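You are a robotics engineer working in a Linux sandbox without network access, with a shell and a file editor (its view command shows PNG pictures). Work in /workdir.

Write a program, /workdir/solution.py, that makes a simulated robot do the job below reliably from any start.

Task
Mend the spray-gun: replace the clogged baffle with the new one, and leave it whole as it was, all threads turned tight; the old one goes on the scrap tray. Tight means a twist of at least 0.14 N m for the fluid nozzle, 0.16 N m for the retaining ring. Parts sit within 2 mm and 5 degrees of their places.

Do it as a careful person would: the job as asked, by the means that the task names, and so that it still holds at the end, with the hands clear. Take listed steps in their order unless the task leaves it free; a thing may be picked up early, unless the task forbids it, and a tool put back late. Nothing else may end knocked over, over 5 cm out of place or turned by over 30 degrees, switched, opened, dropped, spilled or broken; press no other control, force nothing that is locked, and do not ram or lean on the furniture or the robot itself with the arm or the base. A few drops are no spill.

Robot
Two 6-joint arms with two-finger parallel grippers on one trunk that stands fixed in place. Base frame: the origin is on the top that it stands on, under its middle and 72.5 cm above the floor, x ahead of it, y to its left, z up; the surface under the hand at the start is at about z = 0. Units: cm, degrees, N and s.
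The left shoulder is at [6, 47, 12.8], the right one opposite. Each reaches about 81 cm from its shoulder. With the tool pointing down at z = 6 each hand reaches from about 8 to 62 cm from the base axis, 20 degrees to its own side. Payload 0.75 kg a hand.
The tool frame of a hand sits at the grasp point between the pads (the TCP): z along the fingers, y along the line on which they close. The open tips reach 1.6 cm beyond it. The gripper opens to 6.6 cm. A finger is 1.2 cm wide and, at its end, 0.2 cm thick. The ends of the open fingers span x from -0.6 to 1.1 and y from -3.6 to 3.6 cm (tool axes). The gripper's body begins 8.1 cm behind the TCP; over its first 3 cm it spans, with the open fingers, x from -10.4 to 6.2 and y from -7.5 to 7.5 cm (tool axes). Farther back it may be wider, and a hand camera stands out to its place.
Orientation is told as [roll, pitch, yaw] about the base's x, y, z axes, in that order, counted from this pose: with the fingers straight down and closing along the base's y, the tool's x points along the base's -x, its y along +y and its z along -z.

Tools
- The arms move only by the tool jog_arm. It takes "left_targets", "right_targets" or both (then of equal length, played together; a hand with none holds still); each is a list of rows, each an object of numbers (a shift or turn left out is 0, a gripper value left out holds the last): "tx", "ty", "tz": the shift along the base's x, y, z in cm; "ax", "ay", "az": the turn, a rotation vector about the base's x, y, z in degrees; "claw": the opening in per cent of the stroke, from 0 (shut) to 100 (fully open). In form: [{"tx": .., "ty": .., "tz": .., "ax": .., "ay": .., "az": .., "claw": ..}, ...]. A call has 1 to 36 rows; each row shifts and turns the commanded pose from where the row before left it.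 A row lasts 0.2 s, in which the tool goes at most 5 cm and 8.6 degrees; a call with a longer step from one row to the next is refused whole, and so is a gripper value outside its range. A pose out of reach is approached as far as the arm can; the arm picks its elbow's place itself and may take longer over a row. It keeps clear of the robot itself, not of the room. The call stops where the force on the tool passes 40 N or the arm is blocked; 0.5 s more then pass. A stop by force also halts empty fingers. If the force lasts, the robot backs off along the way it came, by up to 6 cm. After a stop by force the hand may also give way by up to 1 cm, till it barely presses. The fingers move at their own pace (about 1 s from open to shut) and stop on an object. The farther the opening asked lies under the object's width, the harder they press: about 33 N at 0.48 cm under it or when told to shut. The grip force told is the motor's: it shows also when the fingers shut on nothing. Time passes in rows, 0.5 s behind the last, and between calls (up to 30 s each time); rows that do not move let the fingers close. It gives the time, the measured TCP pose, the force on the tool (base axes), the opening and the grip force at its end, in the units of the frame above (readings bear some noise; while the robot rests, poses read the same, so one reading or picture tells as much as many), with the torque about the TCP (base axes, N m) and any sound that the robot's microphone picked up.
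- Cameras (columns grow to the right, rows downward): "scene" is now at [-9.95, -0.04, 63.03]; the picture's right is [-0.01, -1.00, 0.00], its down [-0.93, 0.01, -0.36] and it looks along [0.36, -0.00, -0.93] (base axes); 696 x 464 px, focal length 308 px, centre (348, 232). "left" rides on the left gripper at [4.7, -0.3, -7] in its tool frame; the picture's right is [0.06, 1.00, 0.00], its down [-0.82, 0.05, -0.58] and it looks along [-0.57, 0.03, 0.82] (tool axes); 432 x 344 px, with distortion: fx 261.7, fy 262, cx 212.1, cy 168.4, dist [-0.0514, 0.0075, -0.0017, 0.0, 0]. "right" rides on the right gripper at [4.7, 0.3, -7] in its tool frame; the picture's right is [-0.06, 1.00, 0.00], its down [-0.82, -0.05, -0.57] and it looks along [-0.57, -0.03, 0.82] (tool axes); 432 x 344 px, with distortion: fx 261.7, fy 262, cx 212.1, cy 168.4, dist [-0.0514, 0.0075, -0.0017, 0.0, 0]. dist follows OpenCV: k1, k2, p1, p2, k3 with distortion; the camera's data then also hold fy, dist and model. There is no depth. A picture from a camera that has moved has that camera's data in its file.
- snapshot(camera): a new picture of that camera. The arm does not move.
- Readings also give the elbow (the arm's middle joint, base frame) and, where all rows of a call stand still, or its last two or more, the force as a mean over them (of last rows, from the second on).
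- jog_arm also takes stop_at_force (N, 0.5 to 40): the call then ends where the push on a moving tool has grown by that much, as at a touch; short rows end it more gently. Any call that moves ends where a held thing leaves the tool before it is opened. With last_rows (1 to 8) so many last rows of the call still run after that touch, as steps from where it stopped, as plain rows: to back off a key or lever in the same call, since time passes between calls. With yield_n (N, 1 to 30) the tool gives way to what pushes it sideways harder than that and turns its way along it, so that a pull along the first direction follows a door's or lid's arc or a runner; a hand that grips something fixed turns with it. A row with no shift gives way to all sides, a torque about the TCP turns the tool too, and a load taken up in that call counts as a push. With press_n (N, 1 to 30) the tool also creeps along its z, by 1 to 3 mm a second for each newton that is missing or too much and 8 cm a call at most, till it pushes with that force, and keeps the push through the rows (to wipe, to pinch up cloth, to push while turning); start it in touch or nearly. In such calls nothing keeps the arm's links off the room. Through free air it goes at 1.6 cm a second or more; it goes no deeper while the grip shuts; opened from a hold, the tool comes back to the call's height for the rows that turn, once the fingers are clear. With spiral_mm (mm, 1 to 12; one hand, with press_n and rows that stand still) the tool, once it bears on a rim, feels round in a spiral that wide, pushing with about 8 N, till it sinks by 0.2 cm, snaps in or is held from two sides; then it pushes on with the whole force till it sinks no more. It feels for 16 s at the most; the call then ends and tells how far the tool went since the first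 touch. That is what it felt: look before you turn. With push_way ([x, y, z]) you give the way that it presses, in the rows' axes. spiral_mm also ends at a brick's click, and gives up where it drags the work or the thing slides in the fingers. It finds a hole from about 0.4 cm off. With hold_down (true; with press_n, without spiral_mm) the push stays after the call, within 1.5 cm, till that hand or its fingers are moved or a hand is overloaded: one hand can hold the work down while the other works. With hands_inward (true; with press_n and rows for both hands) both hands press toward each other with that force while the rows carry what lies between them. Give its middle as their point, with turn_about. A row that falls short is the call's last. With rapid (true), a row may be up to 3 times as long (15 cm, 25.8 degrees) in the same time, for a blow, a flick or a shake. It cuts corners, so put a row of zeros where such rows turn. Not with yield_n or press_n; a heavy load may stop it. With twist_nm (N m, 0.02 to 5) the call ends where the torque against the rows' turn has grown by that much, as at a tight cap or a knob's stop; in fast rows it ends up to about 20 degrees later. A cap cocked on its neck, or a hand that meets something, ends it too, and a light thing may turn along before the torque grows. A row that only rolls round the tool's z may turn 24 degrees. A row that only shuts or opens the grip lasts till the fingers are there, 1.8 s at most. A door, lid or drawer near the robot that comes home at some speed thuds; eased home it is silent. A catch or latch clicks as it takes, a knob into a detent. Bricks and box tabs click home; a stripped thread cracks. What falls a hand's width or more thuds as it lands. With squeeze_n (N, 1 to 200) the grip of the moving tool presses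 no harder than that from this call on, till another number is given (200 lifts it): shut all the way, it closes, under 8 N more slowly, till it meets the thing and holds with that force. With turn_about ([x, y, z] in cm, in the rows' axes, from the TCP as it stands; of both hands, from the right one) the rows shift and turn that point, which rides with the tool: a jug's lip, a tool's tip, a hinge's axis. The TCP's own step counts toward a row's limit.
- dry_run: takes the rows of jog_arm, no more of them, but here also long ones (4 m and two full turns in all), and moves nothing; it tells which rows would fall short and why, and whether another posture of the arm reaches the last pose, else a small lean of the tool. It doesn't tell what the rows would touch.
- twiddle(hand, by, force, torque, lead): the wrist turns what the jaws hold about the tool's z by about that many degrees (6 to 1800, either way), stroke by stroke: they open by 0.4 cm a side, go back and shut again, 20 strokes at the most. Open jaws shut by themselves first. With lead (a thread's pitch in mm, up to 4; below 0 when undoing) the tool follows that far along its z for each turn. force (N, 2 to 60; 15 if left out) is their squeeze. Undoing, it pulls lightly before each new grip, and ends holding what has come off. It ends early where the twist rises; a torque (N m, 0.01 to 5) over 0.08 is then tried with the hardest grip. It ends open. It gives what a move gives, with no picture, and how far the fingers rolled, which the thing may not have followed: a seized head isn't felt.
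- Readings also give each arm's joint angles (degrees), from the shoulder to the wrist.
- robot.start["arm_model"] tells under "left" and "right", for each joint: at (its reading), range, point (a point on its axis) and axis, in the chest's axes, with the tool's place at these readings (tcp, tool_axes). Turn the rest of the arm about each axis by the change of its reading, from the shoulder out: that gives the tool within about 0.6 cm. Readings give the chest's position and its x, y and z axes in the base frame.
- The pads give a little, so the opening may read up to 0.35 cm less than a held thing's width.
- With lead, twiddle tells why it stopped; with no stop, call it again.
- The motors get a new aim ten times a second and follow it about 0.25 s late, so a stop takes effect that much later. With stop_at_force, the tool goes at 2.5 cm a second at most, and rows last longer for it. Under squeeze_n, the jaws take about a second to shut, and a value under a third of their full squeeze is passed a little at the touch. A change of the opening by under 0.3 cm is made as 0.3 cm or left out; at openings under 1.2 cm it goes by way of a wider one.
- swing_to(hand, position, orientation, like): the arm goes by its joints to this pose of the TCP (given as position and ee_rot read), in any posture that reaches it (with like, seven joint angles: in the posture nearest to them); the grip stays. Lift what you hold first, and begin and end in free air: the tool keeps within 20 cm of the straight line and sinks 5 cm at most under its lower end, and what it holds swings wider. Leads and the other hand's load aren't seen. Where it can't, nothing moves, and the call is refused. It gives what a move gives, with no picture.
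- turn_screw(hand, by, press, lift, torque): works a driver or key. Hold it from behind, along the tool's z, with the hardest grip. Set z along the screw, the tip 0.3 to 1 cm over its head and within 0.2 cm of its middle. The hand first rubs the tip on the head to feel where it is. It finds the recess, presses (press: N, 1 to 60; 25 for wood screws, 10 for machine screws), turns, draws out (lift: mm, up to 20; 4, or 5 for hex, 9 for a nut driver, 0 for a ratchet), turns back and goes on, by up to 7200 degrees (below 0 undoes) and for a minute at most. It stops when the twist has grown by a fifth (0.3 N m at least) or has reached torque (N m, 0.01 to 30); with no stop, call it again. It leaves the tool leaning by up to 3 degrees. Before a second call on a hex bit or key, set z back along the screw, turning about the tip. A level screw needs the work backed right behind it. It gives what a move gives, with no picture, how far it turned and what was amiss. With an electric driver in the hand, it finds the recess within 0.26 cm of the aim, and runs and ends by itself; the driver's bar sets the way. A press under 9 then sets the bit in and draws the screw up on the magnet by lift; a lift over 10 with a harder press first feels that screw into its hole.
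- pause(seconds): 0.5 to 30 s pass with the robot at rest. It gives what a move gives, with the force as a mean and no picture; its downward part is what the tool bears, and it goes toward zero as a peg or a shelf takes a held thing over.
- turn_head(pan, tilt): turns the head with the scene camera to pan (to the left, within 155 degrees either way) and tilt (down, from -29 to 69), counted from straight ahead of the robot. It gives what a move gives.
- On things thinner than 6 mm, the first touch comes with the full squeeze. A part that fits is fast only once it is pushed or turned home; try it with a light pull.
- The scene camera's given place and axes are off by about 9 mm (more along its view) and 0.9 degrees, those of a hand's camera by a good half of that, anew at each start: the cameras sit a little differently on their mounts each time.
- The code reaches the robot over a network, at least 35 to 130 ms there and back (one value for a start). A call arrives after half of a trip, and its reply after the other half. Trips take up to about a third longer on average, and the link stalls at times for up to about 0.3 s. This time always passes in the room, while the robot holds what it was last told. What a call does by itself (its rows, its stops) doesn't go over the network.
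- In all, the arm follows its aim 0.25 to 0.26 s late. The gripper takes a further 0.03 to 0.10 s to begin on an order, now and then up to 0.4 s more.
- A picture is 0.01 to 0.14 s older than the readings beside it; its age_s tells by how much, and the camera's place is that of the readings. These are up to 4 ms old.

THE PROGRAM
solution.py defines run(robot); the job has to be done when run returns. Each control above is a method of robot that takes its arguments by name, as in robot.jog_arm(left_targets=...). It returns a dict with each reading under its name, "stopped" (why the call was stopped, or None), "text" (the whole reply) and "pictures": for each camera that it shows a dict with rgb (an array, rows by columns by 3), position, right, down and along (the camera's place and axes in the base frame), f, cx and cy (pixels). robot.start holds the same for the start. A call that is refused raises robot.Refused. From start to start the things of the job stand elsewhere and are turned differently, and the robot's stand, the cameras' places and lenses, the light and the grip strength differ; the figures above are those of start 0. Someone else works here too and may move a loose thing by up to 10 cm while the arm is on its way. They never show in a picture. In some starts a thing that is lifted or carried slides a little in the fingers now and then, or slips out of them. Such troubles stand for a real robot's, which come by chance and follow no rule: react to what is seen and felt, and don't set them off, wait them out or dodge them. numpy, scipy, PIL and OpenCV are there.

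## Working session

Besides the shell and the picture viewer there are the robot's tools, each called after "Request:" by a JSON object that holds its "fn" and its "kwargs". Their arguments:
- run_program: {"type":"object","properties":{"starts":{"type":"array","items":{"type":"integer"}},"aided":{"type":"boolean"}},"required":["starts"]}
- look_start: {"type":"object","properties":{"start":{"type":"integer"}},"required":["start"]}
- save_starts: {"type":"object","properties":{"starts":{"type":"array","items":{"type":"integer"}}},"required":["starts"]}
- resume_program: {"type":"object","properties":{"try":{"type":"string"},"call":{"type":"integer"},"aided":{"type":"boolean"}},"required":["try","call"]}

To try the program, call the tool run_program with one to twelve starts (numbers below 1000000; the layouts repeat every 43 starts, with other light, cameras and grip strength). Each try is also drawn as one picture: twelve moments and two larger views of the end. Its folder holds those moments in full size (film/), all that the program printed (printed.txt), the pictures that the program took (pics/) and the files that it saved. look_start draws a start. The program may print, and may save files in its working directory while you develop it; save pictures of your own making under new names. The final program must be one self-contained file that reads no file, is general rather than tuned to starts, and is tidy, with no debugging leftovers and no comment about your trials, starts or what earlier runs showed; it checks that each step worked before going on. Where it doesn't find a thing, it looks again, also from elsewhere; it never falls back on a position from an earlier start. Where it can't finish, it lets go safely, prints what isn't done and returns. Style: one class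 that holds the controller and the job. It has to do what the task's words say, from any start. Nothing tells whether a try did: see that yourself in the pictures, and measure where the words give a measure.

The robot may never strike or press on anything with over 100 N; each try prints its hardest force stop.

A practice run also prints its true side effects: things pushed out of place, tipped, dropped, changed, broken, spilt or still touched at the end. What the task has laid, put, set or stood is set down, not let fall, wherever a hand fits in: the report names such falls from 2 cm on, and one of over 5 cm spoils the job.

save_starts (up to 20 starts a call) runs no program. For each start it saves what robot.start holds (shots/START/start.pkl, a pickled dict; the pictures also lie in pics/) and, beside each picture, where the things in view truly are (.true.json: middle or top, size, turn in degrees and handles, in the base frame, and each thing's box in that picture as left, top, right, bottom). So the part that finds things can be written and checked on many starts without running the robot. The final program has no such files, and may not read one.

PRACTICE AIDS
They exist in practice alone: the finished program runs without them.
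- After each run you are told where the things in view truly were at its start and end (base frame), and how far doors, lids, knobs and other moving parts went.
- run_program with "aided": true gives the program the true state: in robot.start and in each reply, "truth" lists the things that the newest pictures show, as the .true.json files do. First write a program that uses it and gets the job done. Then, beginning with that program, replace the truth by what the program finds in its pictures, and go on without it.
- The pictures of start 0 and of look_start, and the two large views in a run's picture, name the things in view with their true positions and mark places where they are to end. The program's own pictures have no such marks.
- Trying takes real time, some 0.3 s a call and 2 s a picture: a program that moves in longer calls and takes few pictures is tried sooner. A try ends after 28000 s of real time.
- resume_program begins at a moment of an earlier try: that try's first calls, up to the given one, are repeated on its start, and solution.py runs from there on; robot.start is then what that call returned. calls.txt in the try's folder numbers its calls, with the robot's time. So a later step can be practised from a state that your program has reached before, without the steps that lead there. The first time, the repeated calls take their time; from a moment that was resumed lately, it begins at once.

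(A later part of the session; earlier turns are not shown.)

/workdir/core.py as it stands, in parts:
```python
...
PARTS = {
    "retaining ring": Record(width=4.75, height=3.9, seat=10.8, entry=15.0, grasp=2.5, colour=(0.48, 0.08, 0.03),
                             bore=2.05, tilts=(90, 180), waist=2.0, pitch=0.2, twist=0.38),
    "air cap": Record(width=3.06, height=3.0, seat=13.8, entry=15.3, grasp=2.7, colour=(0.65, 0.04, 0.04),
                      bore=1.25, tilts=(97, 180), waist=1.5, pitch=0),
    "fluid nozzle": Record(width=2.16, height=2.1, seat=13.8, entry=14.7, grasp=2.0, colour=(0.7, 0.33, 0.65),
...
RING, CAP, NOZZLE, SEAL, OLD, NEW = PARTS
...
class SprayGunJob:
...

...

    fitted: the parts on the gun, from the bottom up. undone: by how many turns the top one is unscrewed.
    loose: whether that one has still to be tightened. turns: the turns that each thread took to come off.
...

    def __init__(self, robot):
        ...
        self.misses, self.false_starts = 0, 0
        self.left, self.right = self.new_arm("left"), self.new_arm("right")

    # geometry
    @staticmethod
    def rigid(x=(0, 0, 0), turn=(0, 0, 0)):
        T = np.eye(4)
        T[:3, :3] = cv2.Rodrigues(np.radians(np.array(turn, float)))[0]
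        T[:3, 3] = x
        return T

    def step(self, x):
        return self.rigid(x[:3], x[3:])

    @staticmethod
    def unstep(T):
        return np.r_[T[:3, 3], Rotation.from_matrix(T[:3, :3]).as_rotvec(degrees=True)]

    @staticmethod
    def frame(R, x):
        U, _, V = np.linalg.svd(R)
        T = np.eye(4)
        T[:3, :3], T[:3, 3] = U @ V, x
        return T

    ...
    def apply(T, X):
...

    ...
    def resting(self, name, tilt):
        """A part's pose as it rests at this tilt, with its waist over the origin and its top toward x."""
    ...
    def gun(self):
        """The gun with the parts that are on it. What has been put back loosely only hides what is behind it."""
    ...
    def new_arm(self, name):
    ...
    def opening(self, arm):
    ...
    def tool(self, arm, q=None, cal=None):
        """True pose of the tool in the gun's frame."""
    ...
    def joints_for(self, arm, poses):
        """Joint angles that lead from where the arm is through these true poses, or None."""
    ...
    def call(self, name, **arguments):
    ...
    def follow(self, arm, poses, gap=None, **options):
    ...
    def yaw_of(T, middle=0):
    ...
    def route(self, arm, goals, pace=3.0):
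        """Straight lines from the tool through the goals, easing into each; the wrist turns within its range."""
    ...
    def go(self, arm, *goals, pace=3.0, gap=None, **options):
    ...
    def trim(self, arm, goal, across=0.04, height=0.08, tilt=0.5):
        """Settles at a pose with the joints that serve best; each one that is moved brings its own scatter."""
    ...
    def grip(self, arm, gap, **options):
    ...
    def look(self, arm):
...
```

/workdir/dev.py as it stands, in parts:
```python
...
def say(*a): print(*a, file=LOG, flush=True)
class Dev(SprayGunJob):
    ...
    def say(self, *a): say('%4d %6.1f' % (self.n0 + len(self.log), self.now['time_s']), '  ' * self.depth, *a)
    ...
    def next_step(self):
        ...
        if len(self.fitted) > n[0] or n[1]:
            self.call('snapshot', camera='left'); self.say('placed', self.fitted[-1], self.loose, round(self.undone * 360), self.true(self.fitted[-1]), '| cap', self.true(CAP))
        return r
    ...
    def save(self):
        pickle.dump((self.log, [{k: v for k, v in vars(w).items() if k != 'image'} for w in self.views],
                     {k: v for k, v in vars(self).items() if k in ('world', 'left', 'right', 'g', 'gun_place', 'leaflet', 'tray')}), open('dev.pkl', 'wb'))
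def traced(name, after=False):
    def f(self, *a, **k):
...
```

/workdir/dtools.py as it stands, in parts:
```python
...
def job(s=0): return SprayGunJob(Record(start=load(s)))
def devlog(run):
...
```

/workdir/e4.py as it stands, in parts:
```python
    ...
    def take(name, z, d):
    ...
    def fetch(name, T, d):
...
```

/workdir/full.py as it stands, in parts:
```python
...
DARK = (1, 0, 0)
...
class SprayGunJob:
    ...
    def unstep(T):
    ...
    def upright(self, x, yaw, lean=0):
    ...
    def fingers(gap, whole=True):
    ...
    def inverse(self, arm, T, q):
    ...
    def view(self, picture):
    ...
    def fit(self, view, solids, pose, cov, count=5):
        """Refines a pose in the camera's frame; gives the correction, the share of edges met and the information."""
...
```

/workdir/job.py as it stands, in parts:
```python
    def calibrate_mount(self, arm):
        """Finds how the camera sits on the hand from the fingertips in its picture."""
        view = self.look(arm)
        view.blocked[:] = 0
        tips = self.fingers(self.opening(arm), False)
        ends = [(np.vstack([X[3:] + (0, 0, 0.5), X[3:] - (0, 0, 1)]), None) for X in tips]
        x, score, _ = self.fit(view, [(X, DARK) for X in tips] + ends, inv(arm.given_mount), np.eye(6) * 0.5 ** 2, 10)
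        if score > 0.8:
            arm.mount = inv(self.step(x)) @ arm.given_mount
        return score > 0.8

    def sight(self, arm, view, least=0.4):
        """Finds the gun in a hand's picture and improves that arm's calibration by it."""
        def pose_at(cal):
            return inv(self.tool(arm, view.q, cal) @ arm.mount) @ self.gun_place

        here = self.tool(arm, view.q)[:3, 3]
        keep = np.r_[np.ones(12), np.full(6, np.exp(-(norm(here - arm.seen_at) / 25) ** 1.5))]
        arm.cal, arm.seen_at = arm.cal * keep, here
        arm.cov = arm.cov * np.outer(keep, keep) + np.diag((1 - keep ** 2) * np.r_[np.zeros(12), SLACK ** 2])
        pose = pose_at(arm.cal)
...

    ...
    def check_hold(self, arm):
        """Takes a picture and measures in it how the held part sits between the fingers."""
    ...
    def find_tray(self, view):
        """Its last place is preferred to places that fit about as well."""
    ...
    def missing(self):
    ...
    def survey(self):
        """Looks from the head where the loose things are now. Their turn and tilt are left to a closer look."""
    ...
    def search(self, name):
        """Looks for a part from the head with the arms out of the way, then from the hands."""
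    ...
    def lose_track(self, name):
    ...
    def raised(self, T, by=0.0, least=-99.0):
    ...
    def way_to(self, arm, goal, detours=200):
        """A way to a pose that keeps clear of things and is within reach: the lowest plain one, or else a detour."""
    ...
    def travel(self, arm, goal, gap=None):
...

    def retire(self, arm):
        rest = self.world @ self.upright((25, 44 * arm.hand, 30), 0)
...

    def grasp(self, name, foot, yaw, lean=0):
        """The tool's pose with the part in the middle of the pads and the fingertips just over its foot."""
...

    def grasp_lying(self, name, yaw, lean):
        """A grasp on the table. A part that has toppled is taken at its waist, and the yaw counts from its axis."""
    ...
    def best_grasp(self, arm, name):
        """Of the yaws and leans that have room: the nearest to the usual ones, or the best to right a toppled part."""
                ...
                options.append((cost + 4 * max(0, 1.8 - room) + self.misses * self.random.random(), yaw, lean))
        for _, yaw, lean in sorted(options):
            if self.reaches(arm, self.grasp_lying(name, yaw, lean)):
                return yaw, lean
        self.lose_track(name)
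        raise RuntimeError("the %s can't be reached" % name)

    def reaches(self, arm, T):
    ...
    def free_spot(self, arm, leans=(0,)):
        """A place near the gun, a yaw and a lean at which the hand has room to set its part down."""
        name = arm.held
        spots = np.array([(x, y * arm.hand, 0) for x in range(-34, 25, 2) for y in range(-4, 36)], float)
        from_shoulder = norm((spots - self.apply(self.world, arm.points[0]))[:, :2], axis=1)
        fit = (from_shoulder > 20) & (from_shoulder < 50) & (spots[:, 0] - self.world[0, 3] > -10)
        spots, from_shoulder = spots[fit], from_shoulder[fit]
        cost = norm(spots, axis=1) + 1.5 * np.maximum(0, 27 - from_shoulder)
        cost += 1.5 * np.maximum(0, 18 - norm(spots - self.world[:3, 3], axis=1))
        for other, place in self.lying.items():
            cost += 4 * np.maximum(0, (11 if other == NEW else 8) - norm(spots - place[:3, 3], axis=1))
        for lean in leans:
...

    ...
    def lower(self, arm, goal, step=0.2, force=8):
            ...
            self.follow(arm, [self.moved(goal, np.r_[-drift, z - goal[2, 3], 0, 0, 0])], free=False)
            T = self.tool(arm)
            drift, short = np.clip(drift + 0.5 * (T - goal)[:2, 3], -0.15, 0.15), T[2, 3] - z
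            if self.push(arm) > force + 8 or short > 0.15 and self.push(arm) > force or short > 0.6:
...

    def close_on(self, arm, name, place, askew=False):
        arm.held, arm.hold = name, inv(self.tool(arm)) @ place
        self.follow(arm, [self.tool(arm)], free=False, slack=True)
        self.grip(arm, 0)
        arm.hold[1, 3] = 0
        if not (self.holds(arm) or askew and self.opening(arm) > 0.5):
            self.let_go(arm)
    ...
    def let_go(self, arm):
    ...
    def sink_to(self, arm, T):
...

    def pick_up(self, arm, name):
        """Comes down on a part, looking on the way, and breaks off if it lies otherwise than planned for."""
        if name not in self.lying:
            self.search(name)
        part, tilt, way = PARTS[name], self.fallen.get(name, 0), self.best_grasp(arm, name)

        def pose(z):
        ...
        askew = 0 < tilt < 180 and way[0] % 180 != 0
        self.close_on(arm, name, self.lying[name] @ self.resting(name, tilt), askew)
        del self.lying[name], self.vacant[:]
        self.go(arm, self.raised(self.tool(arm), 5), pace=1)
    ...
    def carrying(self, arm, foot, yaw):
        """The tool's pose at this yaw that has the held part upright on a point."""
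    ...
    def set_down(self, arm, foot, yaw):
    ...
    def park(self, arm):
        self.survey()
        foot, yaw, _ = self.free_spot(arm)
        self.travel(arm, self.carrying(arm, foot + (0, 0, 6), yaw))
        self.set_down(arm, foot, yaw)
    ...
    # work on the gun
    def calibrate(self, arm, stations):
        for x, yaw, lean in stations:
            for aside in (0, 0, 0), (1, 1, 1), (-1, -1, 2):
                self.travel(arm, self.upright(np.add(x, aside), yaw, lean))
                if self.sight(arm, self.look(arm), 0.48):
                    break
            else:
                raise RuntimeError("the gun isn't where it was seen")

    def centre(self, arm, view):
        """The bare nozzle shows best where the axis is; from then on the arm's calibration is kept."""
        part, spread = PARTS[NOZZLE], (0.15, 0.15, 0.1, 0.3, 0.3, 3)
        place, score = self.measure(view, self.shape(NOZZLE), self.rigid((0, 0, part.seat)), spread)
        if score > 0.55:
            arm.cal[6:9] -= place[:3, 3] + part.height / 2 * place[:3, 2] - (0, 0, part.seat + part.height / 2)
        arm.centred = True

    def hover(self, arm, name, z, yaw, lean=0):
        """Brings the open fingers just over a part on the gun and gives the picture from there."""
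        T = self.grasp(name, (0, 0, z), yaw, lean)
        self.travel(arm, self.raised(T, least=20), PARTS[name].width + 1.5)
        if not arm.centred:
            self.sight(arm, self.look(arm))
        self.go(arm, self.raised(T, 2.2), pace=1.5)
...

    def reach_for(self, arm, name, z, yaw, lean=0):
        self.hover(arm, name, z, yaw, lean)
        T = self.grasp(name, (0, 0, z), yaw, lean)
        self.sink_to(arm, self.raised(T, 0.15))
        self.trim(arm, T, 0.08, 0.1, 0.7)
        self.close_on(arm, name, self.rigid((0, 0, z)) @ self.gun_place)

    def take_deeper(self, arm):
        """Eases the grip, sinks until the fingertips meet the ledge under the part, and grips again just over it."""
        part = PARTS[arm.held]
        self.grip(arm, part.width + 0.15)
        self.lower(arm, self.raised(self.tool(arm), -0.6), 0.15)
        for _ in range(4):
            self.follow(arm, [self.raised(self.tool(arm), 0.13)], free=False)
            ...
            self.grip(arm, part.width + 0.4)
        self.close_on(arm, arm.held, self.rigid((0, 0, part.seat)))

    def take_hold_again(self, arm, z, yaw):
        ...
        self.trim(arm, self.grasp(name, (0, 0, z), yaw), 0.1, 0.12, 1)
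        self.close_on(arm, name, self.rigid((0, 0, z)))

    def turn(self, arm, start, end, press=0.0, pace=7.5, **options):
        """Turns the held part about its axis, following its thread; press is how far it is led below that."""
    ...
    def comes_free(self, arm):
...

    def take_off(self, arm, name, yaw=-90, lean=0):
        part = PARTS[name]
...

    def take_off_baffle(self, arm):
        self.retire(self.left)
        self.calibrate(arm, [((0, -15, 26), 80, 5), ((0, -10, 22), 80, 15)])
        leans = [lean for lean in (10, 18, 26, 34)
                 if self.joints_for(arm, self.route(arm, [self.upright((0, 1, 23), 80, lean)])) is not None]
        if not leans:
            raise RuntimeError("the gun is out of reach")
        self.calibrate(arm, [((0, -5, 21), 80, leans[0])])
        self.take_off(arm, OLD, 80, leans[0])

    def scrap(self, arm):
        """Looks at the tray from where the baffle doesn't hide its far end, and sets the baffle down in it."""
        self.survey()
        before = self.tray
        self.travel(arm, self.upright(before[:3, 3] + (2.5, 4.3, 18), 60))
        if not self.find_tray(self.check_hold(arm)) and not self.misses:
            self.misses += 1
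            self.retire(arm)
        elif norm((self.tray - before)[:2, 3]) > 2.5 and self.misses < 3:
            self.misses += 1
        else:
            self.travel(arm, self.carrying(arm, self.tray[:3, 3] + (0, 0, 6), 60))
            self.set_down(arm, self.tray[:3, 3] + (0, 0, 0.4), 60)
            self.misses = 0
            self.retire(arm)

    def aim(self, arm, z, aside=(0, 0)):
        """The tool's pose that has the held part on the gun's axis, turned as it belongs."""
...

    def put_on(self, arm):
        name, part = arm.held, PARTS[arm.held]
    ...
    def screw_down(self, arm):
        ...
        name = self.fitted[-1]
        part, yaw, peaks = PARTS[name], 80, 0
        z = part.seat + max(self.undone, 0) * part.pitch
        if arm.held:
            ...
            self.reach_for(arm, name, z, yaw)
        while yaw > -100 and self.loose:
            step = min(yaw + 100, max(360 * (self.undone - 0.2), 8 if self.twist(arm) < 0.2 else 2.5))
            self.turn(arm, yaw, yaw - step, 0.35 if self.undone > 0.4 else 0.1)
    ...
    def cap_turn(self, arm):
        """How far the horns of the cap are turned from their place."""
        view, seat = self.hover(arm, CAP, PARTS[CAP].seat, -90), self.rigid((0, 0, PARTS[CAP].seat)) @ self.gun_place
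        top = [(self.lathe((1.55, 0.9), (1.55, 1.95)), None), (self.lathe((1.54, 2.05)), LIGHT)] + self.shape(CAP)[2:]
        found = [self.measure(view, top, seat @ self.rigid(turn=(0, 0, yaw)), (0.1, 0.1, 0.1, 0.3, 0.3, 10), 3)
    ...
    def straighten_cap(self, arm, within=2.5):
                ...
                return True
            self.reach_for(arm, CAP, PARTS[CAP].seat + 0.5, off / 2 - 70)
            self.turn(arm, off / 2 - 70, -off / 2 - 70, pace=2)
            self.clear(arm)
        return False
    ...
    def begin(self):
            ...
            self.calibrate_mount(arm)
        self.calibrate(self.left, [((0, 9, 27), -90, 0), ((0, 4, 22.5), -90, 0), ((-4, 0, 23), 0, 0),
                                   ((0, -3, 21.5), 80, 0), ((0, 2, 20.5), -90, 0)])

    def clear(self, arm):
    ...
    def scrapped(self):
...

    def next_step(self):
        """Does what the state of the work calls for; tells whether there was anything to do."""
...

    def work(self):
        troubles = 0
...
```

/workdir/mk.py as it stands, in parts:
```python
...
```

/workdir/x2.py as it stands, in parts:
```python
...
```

```bash
cd /workdir; cat > t39.py <<'E'
from dtools import *
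import json
J,V,log=devlog('030_start32')
for i in range(228,243): o=log[i][2]; print(i,log[i][0],o['right_position'],o['right_ee_rot'],o['right_finger_gap'])
R=J.right; print('mount corr',J.unstep(R.mount@inv(R.given_mount)))
print(open('runs/029_start32/pics/010_right.json').read()[:600])
def pic(run,n):
    d=json.load(open(f'runs/{run}/pics/{n}.json')); d['rgb']=np.array(Image.open(f'runs/{run}/pics/{n}.png').convert('RGB')); return d
for run in ('029_start32','030_start32'):
  for seed in range(4):
    J.random=np.random.default_rng(seed)
    v=J.view(pic(run,'010_right')); tips=J.fingers(6.6,False)
    ends=[(np.vstack([X[3:] + (0, 0, 0.5), X[3:] - (0, 0, 1)]), None) for X in tips]
    x,score,_=J.fit(v,[(X,DARK) for X in tips]+ends,inv(R.given_mount),np.eye(6)*0.25,10)
    print(run,seed,x,score)
E
python3 t39.py; grep calibrate_mount runs/030_start32/log.txt
```

```text
228 jog_arm [17.22, 3.78, 15.52] [0.9, -9.3, 78.6] 4.89
   8   10.7    calibrate_mount  -> True p [ 7.25 39.7  32.57] zax [-0.1 -0.2] yaw 0.1 F [1.9, -2.1, 1.2] Tz 0.05 gap 6.6 0.1
   9   10.7    calibrate_mount  -> True p [  7.39 -48.71  32.63] zax [-0.1  0.5] yaw 0.1 F [4.0, 1.3, 2.9] Tz -0.04 gap 6.6 0.1Traceback (most recent call last):
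  File "/workdir/t39.py", line 4, in <module>
    for i in range(228,243): o=log[i][2]; print(i,log[i][0],o['right_position'],o['right_ee_rot'],o['right_finger_gap'])
                                                            ~^^^^^^^^^^^^^^^^^^
KeyError: 'right_position'
```

```bash
cd /workdir; sed -i "s/for i in range(228,243): o=log\[i\]\[2\]; print(i,log\[i\]\[0\],o\['right_position'\],o\['right_ee_rot'\],o\['right_finger_gap'\])/for i in range(228,243): o=log[i][2]; print(i,log[i][0],o.get('right_position'),o.get('right_ee_rot'),o.get('right_finger_gap'))/" t39.py; python3 t39.py
```

```text
228 jog_arm [17.22, 3.78, 15.52] [0.9, -9.3, 78.6] 4.89
229 snapshot None None None
230 jog_arm [17.09, 3.5, 14.0] [1.1, -10.0, 78.4] 4.89
231 jog_arm [17.0, 3.51, 13.82] [1.1, -10.1, 78.4] 4.89
232 jog_arm [17.07, 3.47, 13.8] [1.2, -10.1, 78.2] 3.22
233 jog_arm [17.03, 3.49, 13.81] [1.3, -10.2, 78.2] 3.51
234 jog_arm [17.0, 3.43, 13.5] [1.3, -10.1, 78.2] 3.51
235 jog_arm [17.0, 3.43, 13.5] [1.3, -10.1, 78.1] 3.54
236 jog_arm [17.01, 3.43, 13.5] [1.5, -10.1, 78.0] 3.51
237 jog_arm [17.01, 3.42, 13.5] [1.4, -10.4, 78.0] 3.51
238 jog_arm [16.99, 3.39, 13.65] [1.4, -10.5, 78.2] 3.51
239 jog_arm [17.05, 3.35, 13.75] [1.3, -10.6, 78.1] 3.2
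240 jog_arm [17.05, 3.35, 13.72] [1.3, -10.7, 78.1] 3.2
241 jog_arm [17.05, 3.35, 13.72] [1.3, -10.7, 78.1] 3.2
242 jog_arm [17.02, 3.26, 16.89] [1.2, -10.2, 78.3] 3.2
mount corr [ 0.32 -0.62 -0.63  0.   -0.52 -0.05]
{"position": [20.04, -43.96, 39.64], "right": [0.0577, 0.9983, 0.0083], "down": [0.8175, -0.052, 0.5737], "along": [0.5731, -0.0264, -0.8191], "f": 261.7, "cx": 212.1, "cy": 168.4, "fy": 262.0, "dist": [-0.0514, 0.0075, -0.0017, 0.0, 0], "model": "radial", "age_s": 0.022}
029_start32 0 [-0.32  0.61  0.63 -0.    0.52  0.05] 0.7995872961386031
029_start32 1 [-0.32  0.62  0.63 -0.    0.52  0.05] 0.7993502432844297
029_start32 2 [-0.32  0.61  0.63 -0.    0.52  0.05] 0.7999972008855155
029_start32 3 [-0.32  0.61  0.63 -0.    0.52  0.05] 0.7993826756759271
030_start32 0 [-0.32  0.61  0.63 -0.    0.52  0.05] 0.8003171092283897
030_start32 1 [-0.32  0.62  0.63 -0.    0.52  0.05] 0.7999587554182966
030_start32 2 [-0.32  0.61  0.63  0.    0.52  0.05] 0.8000984988048987
030_start32 3 [-0.32  0.62  0.63  0.    0.52  0.05] 0.8002242261941337
```

```bash
cd /workdir; cat > t40.py <<'E'
from dtools import *
J=job(0); a=J.left
print(a.limits, a.points[0])
for d in range(44,72,2):
    row=[]
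    for lean in (0,10,18,30,42):
        best=None
        for z in np.arange(1,34,1.0):
            T=J.upright((6+d*np.cos(np.radians(-70)),47+d*np.sin(np.radians(-70)),z),-70,lean)
            q=J.inverse(a,T,np.array([-70,20,70,0,80,0.]))
            if q is None: continue
            spare=np.minimum(q-a.limits[:,0],a.limits[:,1]-q)
            if spare.min()>1 and spare[2]>16: best=z
        row.append(best)
    print(d,row)
E
python3 t40.py
cat > t41.py <<'E'
from dtools import *
import glob,json,os
J=job(0); out=[]
for r in sorted(glob.glob('runs/02[0-9]*')+glob.glob('runs/030*')):
    for side in ('left','right'):
        try:
            fs=sorted(glob.glob(r+f'/pics/*_{side}.json'))[1]
        except IndexError: continue
        d=json.load(open(fs)); d['rgb']=np.array(Image.open(fs[:-4]+'png').convert('RGB'))
        v=J.view(d); tips=J.fingers(6.6,False); gm=getattr(J,side).given_mount
        ends=[(np.vstack([X[3:] + (0, 0, 0.5), X[3:] - (0, 0, 1)]), None) for X in tips]
        x,score,_=J.fit(v,[(X,DARK) for X in tips]+ends,inv(gm),np.eye(6)*0.25,10)
        out.append((score,fs,x))
out.sort(key=lambda o:o[0])
print(len(out),np.percentile([o[0] for o in out],(1,5,25,50,75)))
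for o in out[:14]: print('%.3f'%o[0],o[1],o[2])
E
python3 t41.py
```

```text
[[-175.  175.]
 [-104.   70.]
 [   2.  178.]
 [-175.  175.]
 [-105.  126.]
 [-175.  175.]] [ 6.   46.99  8.02]
44 [np.float64(33.0), np.float64(33.0), np.float64(33.0), np.float64(33.0), np.float64(33.0)]
46 [np.float64(31.0), np.float64(33.0), np.float64(33.0), np.float64(33.0), np.float64(33.0)]
48 [np.float64(29.0), np.float64(33.0), np.float64(33.0), np.float64(33.0), np.float64(33.0)]
50 [np.float64(26.0), np.float64(31.0), np.float64(33.0), np.float64(33.0), np.float64(33.0)]
52 [np.float64(23.0), np.float64(29.0), np.float64(33.0), np.float64(33.0), np.float64(33.0)]
54 [np.float64(20.0), np.float64(26.0), np.float64(30.0), np.float64(33.0), np.float64(33.0)]
56 [np.float64(15.0), np.float64(23.0), np.float64(28.0), np.float64(33.0), np.float64(33.0)]
58 [np.float64(9.0), np.float64(19.0), np.float64(24.0), np.float64(32.0), np.float64(33.0)]
60 [None, np.float64(14.0), np.float64(21.0), np.float64(29.0), np.float64(33.0)]
62 [None, np.float64(8.0), np.float64(17.0), np.float64(26.0), np.float64(33.0)]
64 [None, None, np.float64(11.0), np.float64(22.0), np.float64(31.0)]
66 [None, None, np.float64(2.0), np.float64(18.0), np.float64(27.0)]
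68 [None, None, None, np.float64(12.0), np.float64(23.0)]
70 [None, None, None, np.float64(3.0), np.float64(19.0)]
244 [0.8  0.86 0.92 0.95 0.97]
0.789 runs/027_start190/pics/010_right.json [ 0.51  0.57 -0.1  -0.06  0.73 -0.36]
0.790 runs/022_start141/pics/010_right.json [ 0.18 -0.13 -0.06 -0.13  0.41 -0.26]
0.793 runs/026_start184/pics/009_right.json [ 0.17  0.59 -0.37 -0.54  0.42 -0.55]
0.799 runs/029_start32/pics/010_right.json [-0.34  0.54  0.63 -0.05  0.52  0.02]
0.800 runs/030_start32/pics/010_right.json [-0.34  0.54  0.63 -0.06  0.52  0.02]
0.804 runs/025_start184/pics/009_right.json [ 0.17  0.59 -0.37 -0.52  0.4  -0.54]
0.825 runs/023_start150/pics/010_right.json [-0.22  0.14  0.55 -0.16  0.2  -0.45]
0.831 runs/021_start107/pics/010_right.json [-0.43  0.63  0.86 -0.02  0.45 -0.53]
0.833 runs/023_start147/pics/010_right.json [-0.56  0.19  0.27  0.08  0.12 -0.21]
0.847 runs/028_start222/pics/009_right.json [ 0.02  0.25  0.8  -0.23 -0.    0.32]
0.853 runs/027_start195/pics/008_left.json [ 0.11  0.27  0.41 -0.12  0.23 -0.  ]
0.861 runs/020_start27/pics/009_right.json [-1.05 -0.01  0.88 -0.37  0.37 -0.18]
0.863 runs/021_start114/pics/008_left.json [-0.95  0.21  0.19 -0.    0.08  0.38]
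0.866 runs/028_start223/pics/009_left.json [ 0.72  0.41 -0.09 -0.03  0.35  0.16]
```

```bash
cd /workdir; awk '{d=$2-p; if (d>9) print $0, "gap", d; p=$2}' runs/029_start39/calls.txt; echo; awk '{d=$2-p; if (d>9) print $0, "gap", d; p=$2}' runs/030_start39/calls.txt; grep "best_grasp\|free_spot" runs/030_start39/log.txt | cut -c1-150; sed -n 80,100p dev.py; cat x3.py
```

```text
81 154.7 s jog_arm gap 9.2
177 320.3 s jog_arm gap 10.1
279 463.7 s jog_arm gap 9.7
293 491.7 s jog_arm gap 11.7

73 149.6 s jog_arm gap 9.3
179 323.6 s jog_arm gap 10.1
211 366.5 s jog_arm gap 9.3
  72  139.0    free_spot  -> (array([ 0., 19.,  0.]), -90, 0) p [ 0.05 -0.22 21.51] zax [-0.3   0.38] yaw 79.4 F [-2.1, 7.1, -2.9] Tz 0.03 gap 4.56 33
  98  177.9    free_spot  -> (array([-12.,  19.,   0.]), -90, 0) p [ 0.11 -0.18 20.86] zax [-0.15  2.33] yaw -90.3 F [-2.3, 11.0, -4.4] Tz 0.03 gap 2.
 178  312.7    free_spot  -> (array([ 8., 26.,  0.]), -90, 0) p [-0.02 -0.38 21.76] zax [-1.21 -0.33] yaw 79.6 F [-1.4, 10.4, -5.4] Tz 0.05 gap 1.95 3
 210  356.5    free_spot  -> (array([-24.,  17.,   0.]), -90, 0) p [-0.02 -0.11 21.71] zax [-0.14  0.4 ] yaw -90.0 F [-1.7, 10.0, -5.0] Tz -0.01 gap 2
 274  443.9    best_grasp new baffle -> (np.float64(-90.0), 15) p [ 7.69 43.98 30.1 ] zax [-0.03 -0.14] yaw -0.4 F [-0.8, 0.6, 0.8] Tz -0.02 gap 4.5 0
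 325  501.9    best_grasp seal ring -> (np.float64(-90.0), 0) p [-0.07 -0.16 21.22] zax [  0.   -13.97] yaw -90.8 F [0.4, -1.3, -3.2] Tz 0.05 gap 4.8 
 367  548.6    best_grasp fluid nozzle -> (np.float64(-90.0), 0) p [ 0.02 -0.29 21.67] zax [-0.03 -0.21] yaw -89.9 F [-2.8, 10.4, -4.9] Tz 0.03 gap 4.
 464  698.1    best_grasp air cap -> (np.float64(-88.53900983019739), 0) p [ 0.14  0.08 21.79] zax [ 0.39 -0.32] yaw -95.7 F [-2.0, 10.4, -3.7] Tz 0.0
 511  752.4    best_grasp retaining ring -> (np.float64(-90.0), 0) p [-0.01 -0.53 21.53] zax [-0.57  2.05] yaw -89.5 F [-2.1, 8.4, -3.2] Tz 0.0 gap 4.
        if after and arm: self.show(arm, '%s %s -> %s' % (name, ' '.join(str(x) if isinstance(x, (str, bool, np.bool_)) else str(np.round(x, 2)) for x in args), r))
        elif after: self.say(name, r, self.scores)
        return r
    setattr(Dev, name, f)
for n in 'pick_up set_down park take_off take_off_baffle scrap put_on screw_down begin survey search calibrate straighten_cap lay_down recover take_deeper give_up'.split():
    if hasattr(SprayGunJob, n): traced(n)
for n in 'close_on let_go sink_to lower turn comes_free dip calibrate_mount find_gun find_tray travel best_grasp free_spot'.split():
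    if hasattr(SprayGunJob, n): traced(n, True)

class Drop(Dev):
    slips = 0; rng = None; turning = False
    def turn(self, *a, **k):
        self.turning = True
        try: return super().turn(*a, **k)
        finally: self.turning = False
    def call(self, name, **k):
        if self.rng is None: self.rng = np.random.default_rng(int(1000 * abs(self.now['left_ft_force'][0]) + 77 * sum(self.now['left_position']) + SEED) % 100000)
        for arm in (self.left, self.right):
            rows = k.get(arm.name + '_targets')
            if rows and arm.held and self.holds(arm) and len(rows) >= 4 and not self.turning and self.slips < MOST and not any('claw' in r for r in rows):
                at = self.rng.geometric(RATE) - 1
                if at < len(rows):
                    self.slips += 1
                    at = max(at - 1, 0)
                    rows = [dict(r) for r in rows[:at + 3]]
                    rows[at]['claw'] = 100 * (self.opening(arm) + .7) / STROKE
                    super().call(name, **{arm.name + '_targets': rows})
                    super().call('pause', seconds=1)
                    o = super().call(name, **{arm.name + '_targets': [{'claw': 0}]})
                    super().call('pause', seconds=2); super().call('snapshot', camera='scene')
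                    self.say('!! DROP', arm.held, self.tool(arm)[:3, 3], self.fitted, self.opening(arm), self.true(arm.held))
                    return dict(o, stopped='the held thing left the tool')
        return super().call(name, **k)
SEED, MOST, RATE = 5, 2, 1 / 110
def run(robot):
    J = Drop(robot)
    say('layout', J.layout, J.g)
    try:
        J.run(); print('end', len(J.log), J.slips, J.fitted, J.loose, J.scrapped())
    except Exception as e:
        say(traceback.format_exc()); print('crashed', len(J.log), repr(e))
    finally: J.save()
```

View /workdir/runs/029_start39/film.png

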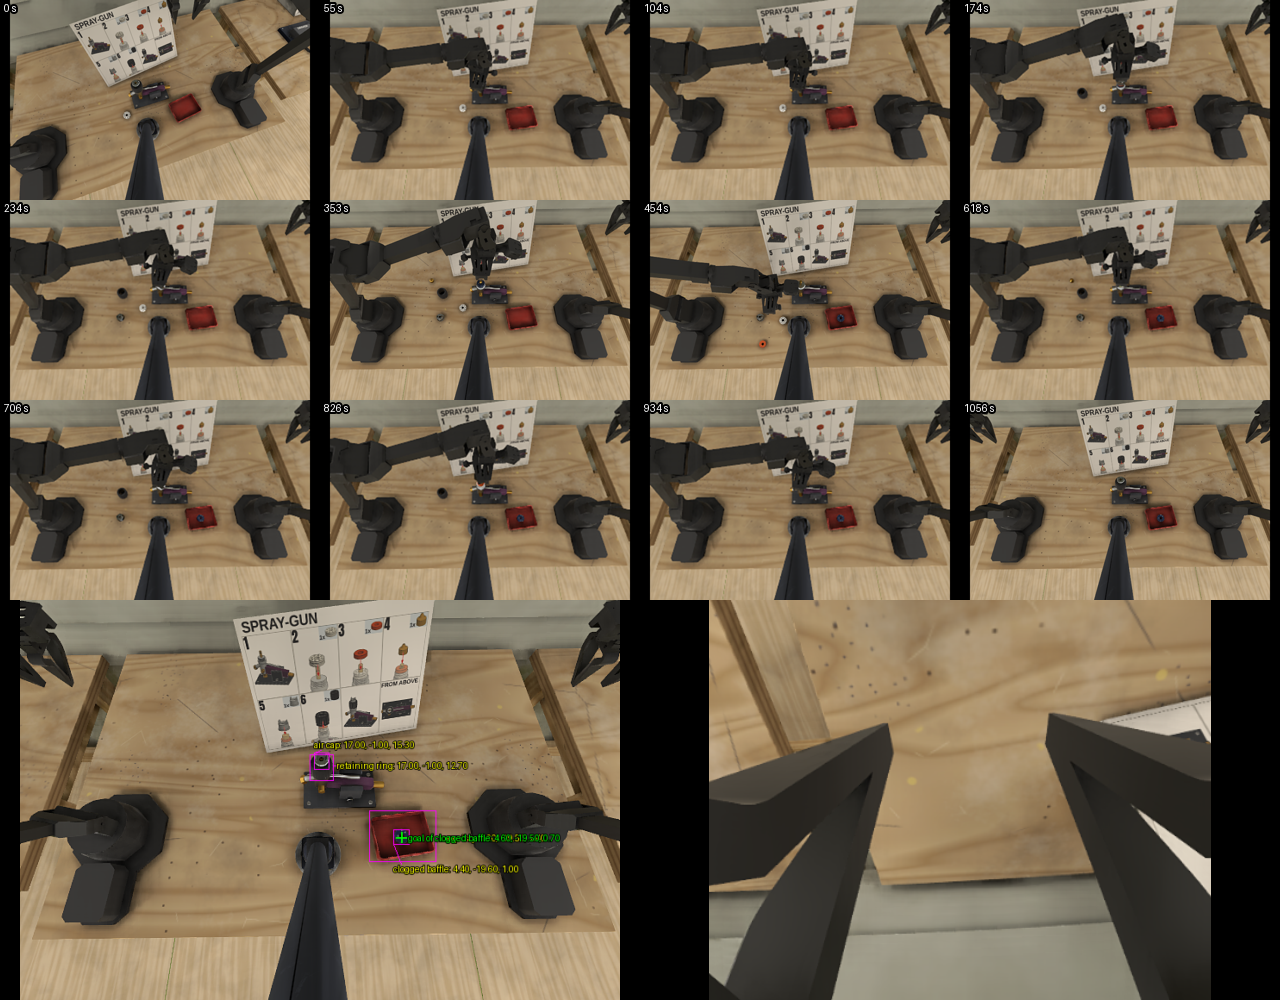

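```bash
cd /workdir; cp core.py core_v11.py; cp job.py job_v9.py; python3 - <<'E'
c=open('core.py').read(); s=open('job.py').read()
def rep(old,new,count=1):
    global c,s
    if old in s: assert s.count(old)==count,(old,s.count(old)); s=s.replace(old,new)
    else: assert c.count(old)==count,(old,c.count(old)); c=c.replace(old,new)
def block(start,end,new):
    global s
    i=s.index(start); j=s.index(end,i); s=s[:i]+new+s[j:]

rep('''    fitted: the parts on the gun, from the bottom up.''','''    worker: the arm nearer to the gun. helper: the other one. scrapper: the one nearer to the tray.
    fitted: the parts on the gun, from the bottom up.''')
rep('''        self.left, self.right = self.new_arm("left"), self.new_arm("right")
''','''        self.arms = self.left, self.right = self.new_arm("left"), self.new_arm("right")
        self.worker, self.helper, self.scrapper = self.left, self.right, self.right
''')
s=s.replace('in (self.left, self.right)','in self.arms'); c=c.replace('in (self.left, self.right)','in self.arms')

block('    def calibrate_mount(','    def sight(','''    def calibrate_mount(self, arm):
        """Finds how the camera sits on the hand from the fingertips, against other backgrounds if they show badly."""
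        tips, found = self.fingers(self.opening(arm), False), []
        ends = [(np.vstack([X[3:] + (0, 0, 0.5), X[3:] - (0, 0, 1)]), None) for X in tips]
        for yaw in 0, -40, -80:
            if yaw:
                self.go(arm, self.rest(arm, yaw))
            view = self.look(arm)
            view.blocked[:] = 0
            found.append(self.fit(view, [(X, DARK) for X in tips] + ends, inv(arm.given_mount), np.eye(6) / 4, 10))
            if found[-1][1] > 0.88:
                break
        if yaw:
            self.go(arm, self.rest(arm))
        x, score, _ = max(found, key=lambda f: f[1])
        if score < 0.6:
            raise RuntimeError("the %s hand's camera doesn't show the fingers" % arm.name)
        arm.mount = inv(self.step(x)) @ arm.given_mount

''')
block('    def retire(','    def grasp(','''    def rest(self, arm, yaw=0):
        return self.world @ self.upright((25, 44 * arm.hand, 30), yaw * arm.hand)

    def retire(self, arm):
        if norm((self.rest(arm) - self.tool(arm))[:3, 3]) > 8:
            self.travel(arm, self.rest(arm))

    def from_shoulder(self, arm, X):
        return norm((X - self.apply(self.world, arm.points[0]))[..., :2], axis=-1)

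    def user(self, name):
        return self.scrapper if name == OLD else self.worker

''')
rep('''        for _, yaw, lean in sorted(options):
            if self.reaches(arm, self.grasp_lying(name, yaw, lean)):
                return yaw, lean
        self.lose_track(name)
        raise RuntimeError("the %s can't be reached" % name)
''','''        leans_back = tilt or self.reaches(arm, self.upright((0, 0, 13.5), -90 * arm.hand, -15))
        for _, yaw, lean in sorted(options):
            if (lean >= 0 or leans_back) and self.reaches(arm, self.grasp_lying(name, yaw, lean)):
                return yaw, lean
        return None
''')
rep('''        from_shoulder = norm((spots - self.apply(self.world, arm.points[0]))[:, :2], axis=1)
''','''        from_shoulder = self.from_shoulder(arm, spots)
''')
rep('''        cost += 1.5 * np.maximum(0, 18 - norm(spots - self.world[:3, 3], axis=1))
''','''        cost += 1.5 * np.maximum(0, 18 - norm(spots - self.world[:3, 3], axis=1))
        cost += 6 * np.maximum(0, self.from_shoulder(self.user(name), spots) - 52)
''')
rep('''        spots = np.array([(x, y * arm.hand, 0) for x in range(-34, 25, 2) for y in range(-4, 36)], float)
''','''        spots = np.array([(x, y * arm.hand, 0) for x in range(-34, 25, 2) for y in range(-4, 42)], float)
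''')
rep('''    def pick_up(self, arm, name):
        """Comes down on a part, looking on the way, and breaks off if it lies otherwise than planned for."""
        if name not in self.lying:
            self.search(name)
        part, tilt, way = PARTS[name], self.fallen.get(name, 0), self.best_grasp(arm, name)
''','''    def fetch(self, name):
        """Picks a part up with the arm that needs it, or else with the other one, which is to bring it nearer."""
        if name not in self.lying:
            self.search(name)
        arms = sorted(self.arms, key=lambda arm: arm is not self.user(name))
        for arm, other in (arms, arms[::-1]):
            way = self.best_grasp(arm, name)
            if way:
                self.retire(other)
                if not arm.seen_at.any():
                    self.calibrate_helper()
                return self.pick_up(arm, name, way)
        self.lose_track(name)
        raise RuntimeError("the %s can't be reached" % name)

    def pick_up(self, arm, name, way):
        """Comes down on a part, looking on the way, and breaks off if it lies otherwise than planned for."""
        part, tilt = PARTS[name], self.fallen.get(name, 0)
''')
rep('''        foot, yaw, _ = self.free_spot(arm)
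''','''        foot, yaw, _ = self.free_spot(arm, [-10 * round(np.degrees(np.arcsin(arm.hold[0, 2])) / 10)])
''')
block('    def calibrate(self','    def centre(','''    def calibrate(self, arm, stations):
        """Sights the gun from poses that are given for the left arm and mirrored for the right one."""
        for x, yaw, lean in stations:
            for aside in (0, 0, 0), (1, 1, 1), (-1, -1, 2), (-1, 4, 0):
                poses = self.way_to(arm, self.upright(np.add(x, aside) * (1, arm.hand, 1), yaw * arm.hand, lean), 40)
                if poses:
                    self.follow(arm, poses)
                    if self.sight(arm, self.look(arm), 0.48):
                        break
            else:
                raise RuntimeError("the gun can't be sighted from the %s hand" % arm.name)

    def calibrate_helper(self):
        """Also tells how far that arm's tool has to lean to reach over the gun."""
        arm = self.helper
        self.calibrate(arm, [((0, 15, 26), -80, 5), ((0, 10, 22), -80, 15)])
        for lean in 10, 18, 26, 34:
            if self.joints_for(arm, self.route(arm, [self.upright((0, -arm.hand, 23), -80 * arm.hand, lean)])) is not None:
                self.calibrate(arm, [((0, 5, 21), -80, lean)])
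                return lean
        raise RuntimeError("the gun is out of reach")

''')
block('    def reach_for(','    def take_deeper(','''    def reach_for(self, arm, name, z, yaw, lean=0):
        """Grips a part on the gun. Where the fingers catch the wider thing under it, they try again a little higher."""
        self.hover(arm, name, z, yaw, lean)
        T, width = self.grasp(name, (0, 0, z), yaw, lean), PARTS[name].width
        self.sink_to(arm, self.raised(T, 0.15))
        for rise in 0, 0.25, 0.5, 0.75:
            self.trim(arm, self.raised(T, rise), 0.08, 0.1, 0.7)
            if self.close_on(arm, name, self.rigid((0, 0, z + rise)) @ self.gun_place, True) < width + 0.05:
                break
            self.let_go(arm)
        self.confirm(arm, name)

''') if False else None
rep('''    def close_on(self, arm, name, place, askew=False):
        arm.held, arm.hold = name, inv(self.tool(arm)) @ place
        self.follow(arm, [self.tool(arm)], free=False, slack=True)
        self.grip(arm, 0)
        arm.hold[1, 3] = 0
''','''    def shut(self, arm):
        self.follow(arm, [self.tool(arm)], free=False, slack=True)
        return self.grip(arm, 0)

    def close_on(self, arm, name, place, askew=False):
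        arm.held, arm.hold = name, inv(self.tool(arm)) @ place
        if self.now[arm.name + "_grasp_force"] < 10:
            self.shut(arm)
        arm.hold[1, 3] = 0
''')
block('    def reach_for(','    def take_deeper(','''    def reach_for(self, arm, name, z, yaw, lean=0):
        """Grips a part on the gun. Where the fingers catch the wider thing under it, they try again a little higher."""
        self.hover(arm, name, z, yaw, lean)
        T, width = self.grasp(name, (0, 0, z), yaw, lean), PARTS[name].width
        self.sink_to(arm, self.raised(T, 0.15))
        for rise in 0, 0.25, 0.5, 0.75:
            self.trim(arm, self.raised(T, rise), 0.08, 0.1, 0.7)
            if self.shut(arm) < width + 0.05:
                break
            self.grip(arm, width + 1.5)
        self.close_on(arm, name, self.rigid((0, 0, z + rise)) @ self.gun_place)

''')
block('    def take_off(self','        T = self.tool(arm)\n        self.go(arm, self.raised(T, part.entry','''    @staticmethod
    def stroke(arm):
        """The yaws between which the wrist turns a threaded part."""
        return -90 - 10 * arm.hand, 90 - 10 * arm.hand

    def take_off(self, arm, name, yaw=-90, lean=0):
        part, (first, last) = PARTS[name], self.stroke(arm)
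        if name == NOZZLE and arm is self.right and not arm.centred:
            self.hover(arm, name, part.seat, last)
        self.reach_for(arm, name, part.seat + self.undone * part.pitch, first if part.pitch else yaw * arm.hand, lean)
        if name == OLD and not self.misses:
            self.take_deeper(arm)
        while part.pitch and not (self.undone >= 2.5 and self.comes_free(arm)):
            if self.undone > 7:
                raise RuntimeError("the %s doesn't come off" % name)
            if self.yaw_of(self.tool(arm)) > 0:
                self.take_hold_again(arm, part.seat + min(self.undone, 3) * part.pitch, first)
            self.turn(arm, first, last)
            self.undone += 0.5
''')
block('    def take_off_baffle(','    def put_on(','''    def take_off_baffle(self, arm):
        self.retire(self.worker if arm is self.helper else self.helper)
        self.take_off(arm, OLD, -80, self.calibrate_helper() if arm is self.helper else 10)

    def scrap(self, arm):
        """Looks at the tray from where the baffle doesn't hide its far end, and sets the baffle down in it."""
        self.survey()
        before, yaw = self.tray, -60 * arm.hand
        self.travel(arm, self.upright(before[:3, 3] + (2.5, -4.3 * arm.hand, 18), yaw))
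        if not self.find_tray(self.check_hold(arm)) and not self.misses:
            self.misses += 1
            self.retire(arm)
        elif norm((self.tray - before)[:2, 3]) > 2.5 and self.misses < 3:
            self.misses += 1
        else:
            self.travel(arm, self.carrying(arm, self.tray[:3, 3] + (0, 0, 6), yaw))
            self.set_down(arm, self.tray[:3, 3] + (0, 0, 0.4), yaw)
            self.misses = 0
            self.retire(arm)

    def aim(self, arm, z, aside=(0, 0)):
        """The tool's pose that has the held part on the gun's axis, turned as it belongs."""
        T, period = self.carrying(arm, (*aside, z), -90 * arm.hand), {CAP: 180, NEW: 45}.get(arm.held)
        off = arm.hand * (self.yaw_of(self.gun_place) - self.yaw_of(T @ arm.hold))
        return self.carrying(arm, (*aside, z), arm.hand * ((off + 10) % period - 100)) if period else T

''')
rep('''        part, yaw, peaks = PARTS[name], 80, 0
''','''        part, (end, yaw), peaks = PARTS[name], self.stroke(arm), 0
''')
rep('''        while yaw > -100 and self.loose:
            step = min(yaw + 100, max(''','''        while yaw > end and self.loose:
            step = min(yaw - end, max(''')
rep('''        view, seat = self.hover(arm, CAP, PARTS[CAP].seat, -90), self.rigid((0, 0, PARTS[CAP].seat)) @ self.gun_place
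''','''        view = self.hover(arm, CAP, PARTS[CAP].seat, -90 * arm.hand)
        seat = self.rigid((0, 0, PARTS[CAP].seat)) @ self.gun_place
''')
rep('''            self.reach_for(arm, CAP, PARTS[CAP].seat + 0.5, off / 2 - 70)
            self.turn(arm, off / 2 - 70, -off / 2 - 70, pace=2)
''','''            middle = -70 * arm.hand
            self.reach_for(arm, CAP, PARTS[CAP].seat + 0.5, middle + off / 2)
            self.turn(arm, middle + off / 2, middle - off / 2, pace=2)
''')
rep('''        self.calibrate(self.left, [((0, 9, 27), -90, 0), ((0, 4, 22.5), -90, 0), ((-4, 0, 23), 0, 0),
                                   ((0, -3, 21.5), 80, 0), ((0, 2, 20.5), -90, 0)])
''','''        self.worker, self.helper = sorted(self.arms, key=lambda arm: self.from_shoulder(arm, np.zeros(3)))
        self.scrapper = min(self.arms, key=lambda arm: self.from_shoulder(arm, self.tray[:3, 3]))
        self.calibrate(self.worker, [((0, 9, 27), -90, 0), ((0, 4, 22.5), -90, 0), ((-4, 0, 23), 0, 0),
                                     ((0, -3, 21.5), 80, 0), ((0, 2, 20.5), -90, 0)])
''')
block('    def next_step(','    def work(','''    def deliver(self, arm):
        """Takes the held part to where it belongs, or parks it for later or for the other arm."""
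        if arm is not self.user(arm.held) or OLD in self.fitted:
            self.park(arm)
        elif arm.held == OLD:
            self.scrap(arm)
        else:
            self.put_on(arm)

    def next_step(self):
        """Does what the state of the work calls for; tells whether there was anything to do."""
        worker, lost = self.worker, [name for name in self.missing() if name != OLD]
        fell_back = self.fallen.keys() & self.fitted
        if self.loose and not fell_back:
            self.screw_down(worker)
            return True
        for arm in self.arms:
            self.clear(arm)
        if worker.held or self.helper.held:
            self.deliver(worker if worker.held else self.helper)
        elif lost:
            self.search(lost[0])
        elif self.fitted == [OLD]:
            self.take_off_baffle(self.scrapper)
        elif OLD in self.fitted or fell_back:
            self.take_off(worker, self.fitted[-1])
        else:
            self.retire(self.helper)
            self.survey()
            if len(self.fitted) < 5:
                self.fetch((NEW, SEAL, NOZZLE, CAP, RING)[len(self.fitted)])
            elif not self.scrapped():
                self.fetch(OLD)
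            else:
                if not self.straighten_cap(worker, 3):
                    print("Not done: the air cap's horns aren't straight.")
                self.retire(worker)
                return False
        return True

''')
open('core.py','w').write(c); open('job.py','w').write(s)
E
awk 'length>120' core.py job.py; grep -n "self.left\|self.right" job.py core.py; python3 mk.py x2.py; python3 -c "import solution"; sed -n '/^class Dev/,/def call/p' dev.py; cat tools.py | head -30
```

```text
            if self.joints_for(arm, self.route(arm, [self.upright((0, -arm.hand, 23), -80 * arm.hand, lean)])) is not None:
job.py:210:        return [name for name in PARTS if name not in [*self.fitted, *self.lying, self.left.held, self.right.held]]
job.py:657:        if name == NOZZLE and arm is self.right and not arm.centred:
core.py:83:        self.arms = self.left, self.right = self.new_arm("left"), self.new_arm("right")
core.py:84:        self.worker, self.helper, self.scrapper = self.left, self.right, self.right
class Dev(SprayGunJob):
    def __init__(self, robot):
        self.log = []; self.views = []; self.tr = {t['name']: t for t in robot.start.get('truth', [])}; self.depth = 0; self.scores = []
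        self.g = np.array(self.tr['air cap']['centre']) * (1, 1, 0) if 'air cap' in self.tr else np.zeros(3)
        self.layout = min(LAYOUTS, key=lambda s: norm(np.array(LAYOUTS[s]) - self.tr['new baffle']['centre'][:2])) if 'new baffle' in self.tr else -1
        self.n0 = 0; self.last = dict(self.tr); self.handled = set()
        super().__init__(robot)
    def call(self, name, **k):
import pickle,json,numpy as np,cv2
from PIL import Image
def load(s): return pickle.load(open(f'/workdir/shots/{s}/start.pkl','rb'))
def truth(s): return {t['name']:t for t in json.load(open(f'/workdir/shots/{s}/pics/000_scene.true.json'))['things']}
def sheet(ims,cols,path):
    h=max(i.shape[0] for i in ims);w=max(i.shape[1] for i in ims)
    rows=(len(ims)+cols-1)//cols
    o=np.zeros((rows*h,cols*w,3),np.uint8)
    for k,i in enumerate(ims): o[k//cols*h:k//cols*h+i.shape[0],k%cols*w:k%cols*w+i.shape[1]]=i
    Image.fromarray(o).save(path)
def zoom(im,box,z): 
    return cv2.resize(im[box[1]:box[3],box[0]:box[2]],None,fx=z,fy=z,interpolation=cv2.INTER_CUBIC)
def log(run): return pickle.load(open(f'/workdir/runs/{run}/log.pkl','rb'))
def pics(run,cam=None):
    return [p for n,k,o in log(run) if n=='snapshot' for c,p in o['pictures'].items() if cam in(None,c)]
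```

```bash
cd /workdir; python3 - <<'E'
s=open('job.py').read()
def rep(old,new,count=1):
    global s
    assert s.count(old)==count,(old,s.count(old)); s=s.replace(old,new)
rep('''    def close_on(self, arm, name, place, askew=False):
        arm.held, arm.hold = name, inv(self.tool(arm)) @ place
        if self.now[arm.name + "_grasp_force"] < 10:
            self.shut(arm)
        arm.hold[1, 3] = 0
''','''    def take(self, arm, name, place, askew=False):
        """Notes the part that the shut fingers hold, or opens them again if their gap doesn't fit it."""
        arm.held, arm.hold = name, inv(self.tool(arm)) @ place
        arm.hold[1, 3] = 0
''')
rep('''        self.close_on(arm, name, self.lying[name] @ self.resting(name, tilt), askew)
''','''        self.shut(arm)
        self.take(arm, name, self.lying[name] @ self.resting(name, tilt), askew)
''')
rep('''        self.close_on(arm, name, self.rigid((0, 0, z + rise)) @ self.gun_place)
''','''        self.take(arm, name, self.rigid((0, 0, z + rise)) @ self.gun_place)
''')
rep('''        self.close_on(arm, arm.held, self.rigid((0, 0, part.seat)))
''','''        self.shut(arm)
        self.take(arm, arm.held, self.rigid((0, 0, part.seat)))
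''')
rep('''        self.close_on(arm, name, self.rigid((0, 0, z)))
''','''        self.shut(arm)
        self.take(arm, name, self.rigid((0, 0, z)))
''')
rep('''            if self.joints_for(arm, self.route(arm, [self.upright((0, -arm.hand, 23), -80 * arm.hand, lean)])) is not None:
''','''            over = self.upright((0, -arm.hand, 23), -80 * arm.hand, lean)
            if self.joints_for(arm, self.route(arm, [over])) is not None:
''')
rep('''        fit = (from_shoulder > 20) & (from_shoulder < 50) & (spots[:, 0] - self.world[0, 3] > -10)
''','''        fit = (from_shoulder > 20) & (from_shoulder < 50) & (spots[:, 0] - self.world[0, 3] > -10)
        fit &= norm(spots - self.tray[:3, 3], axis=1) > 12
''')
rep('''[*self.fitted, *self.lying, self.left.held, self.right.held]]''','''[*self.fitted, *self.lying, self.left.held, self.right.held]]''')
open('job.py','w').write(s)
d=open('dev.py').read()
d=d.replace("self.call('snapshot', camera='left'); self.say('placed'","self.call('snapshot', camera=self.worker.name); self.say('placed'")
d=d.replace("'close_on let_go","'take let_go").replace("'pick_up set_down","'fetch calibrate_helper pick_up set_down")
d=d.replace("if k in ('world', 'left', 'right', 'g',","if k in ('world', 'left', 'right', 'arms', 'worker', 'helper', 'scrapper', 'g',")
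open('dev.py','w').write(d)
E
grep -n close_on core.py job.py dev.py; awk 'length>120' core.py job.py; python3 mk.py x2.py; python3 -c "import solution"
```

```text
(no output)
```

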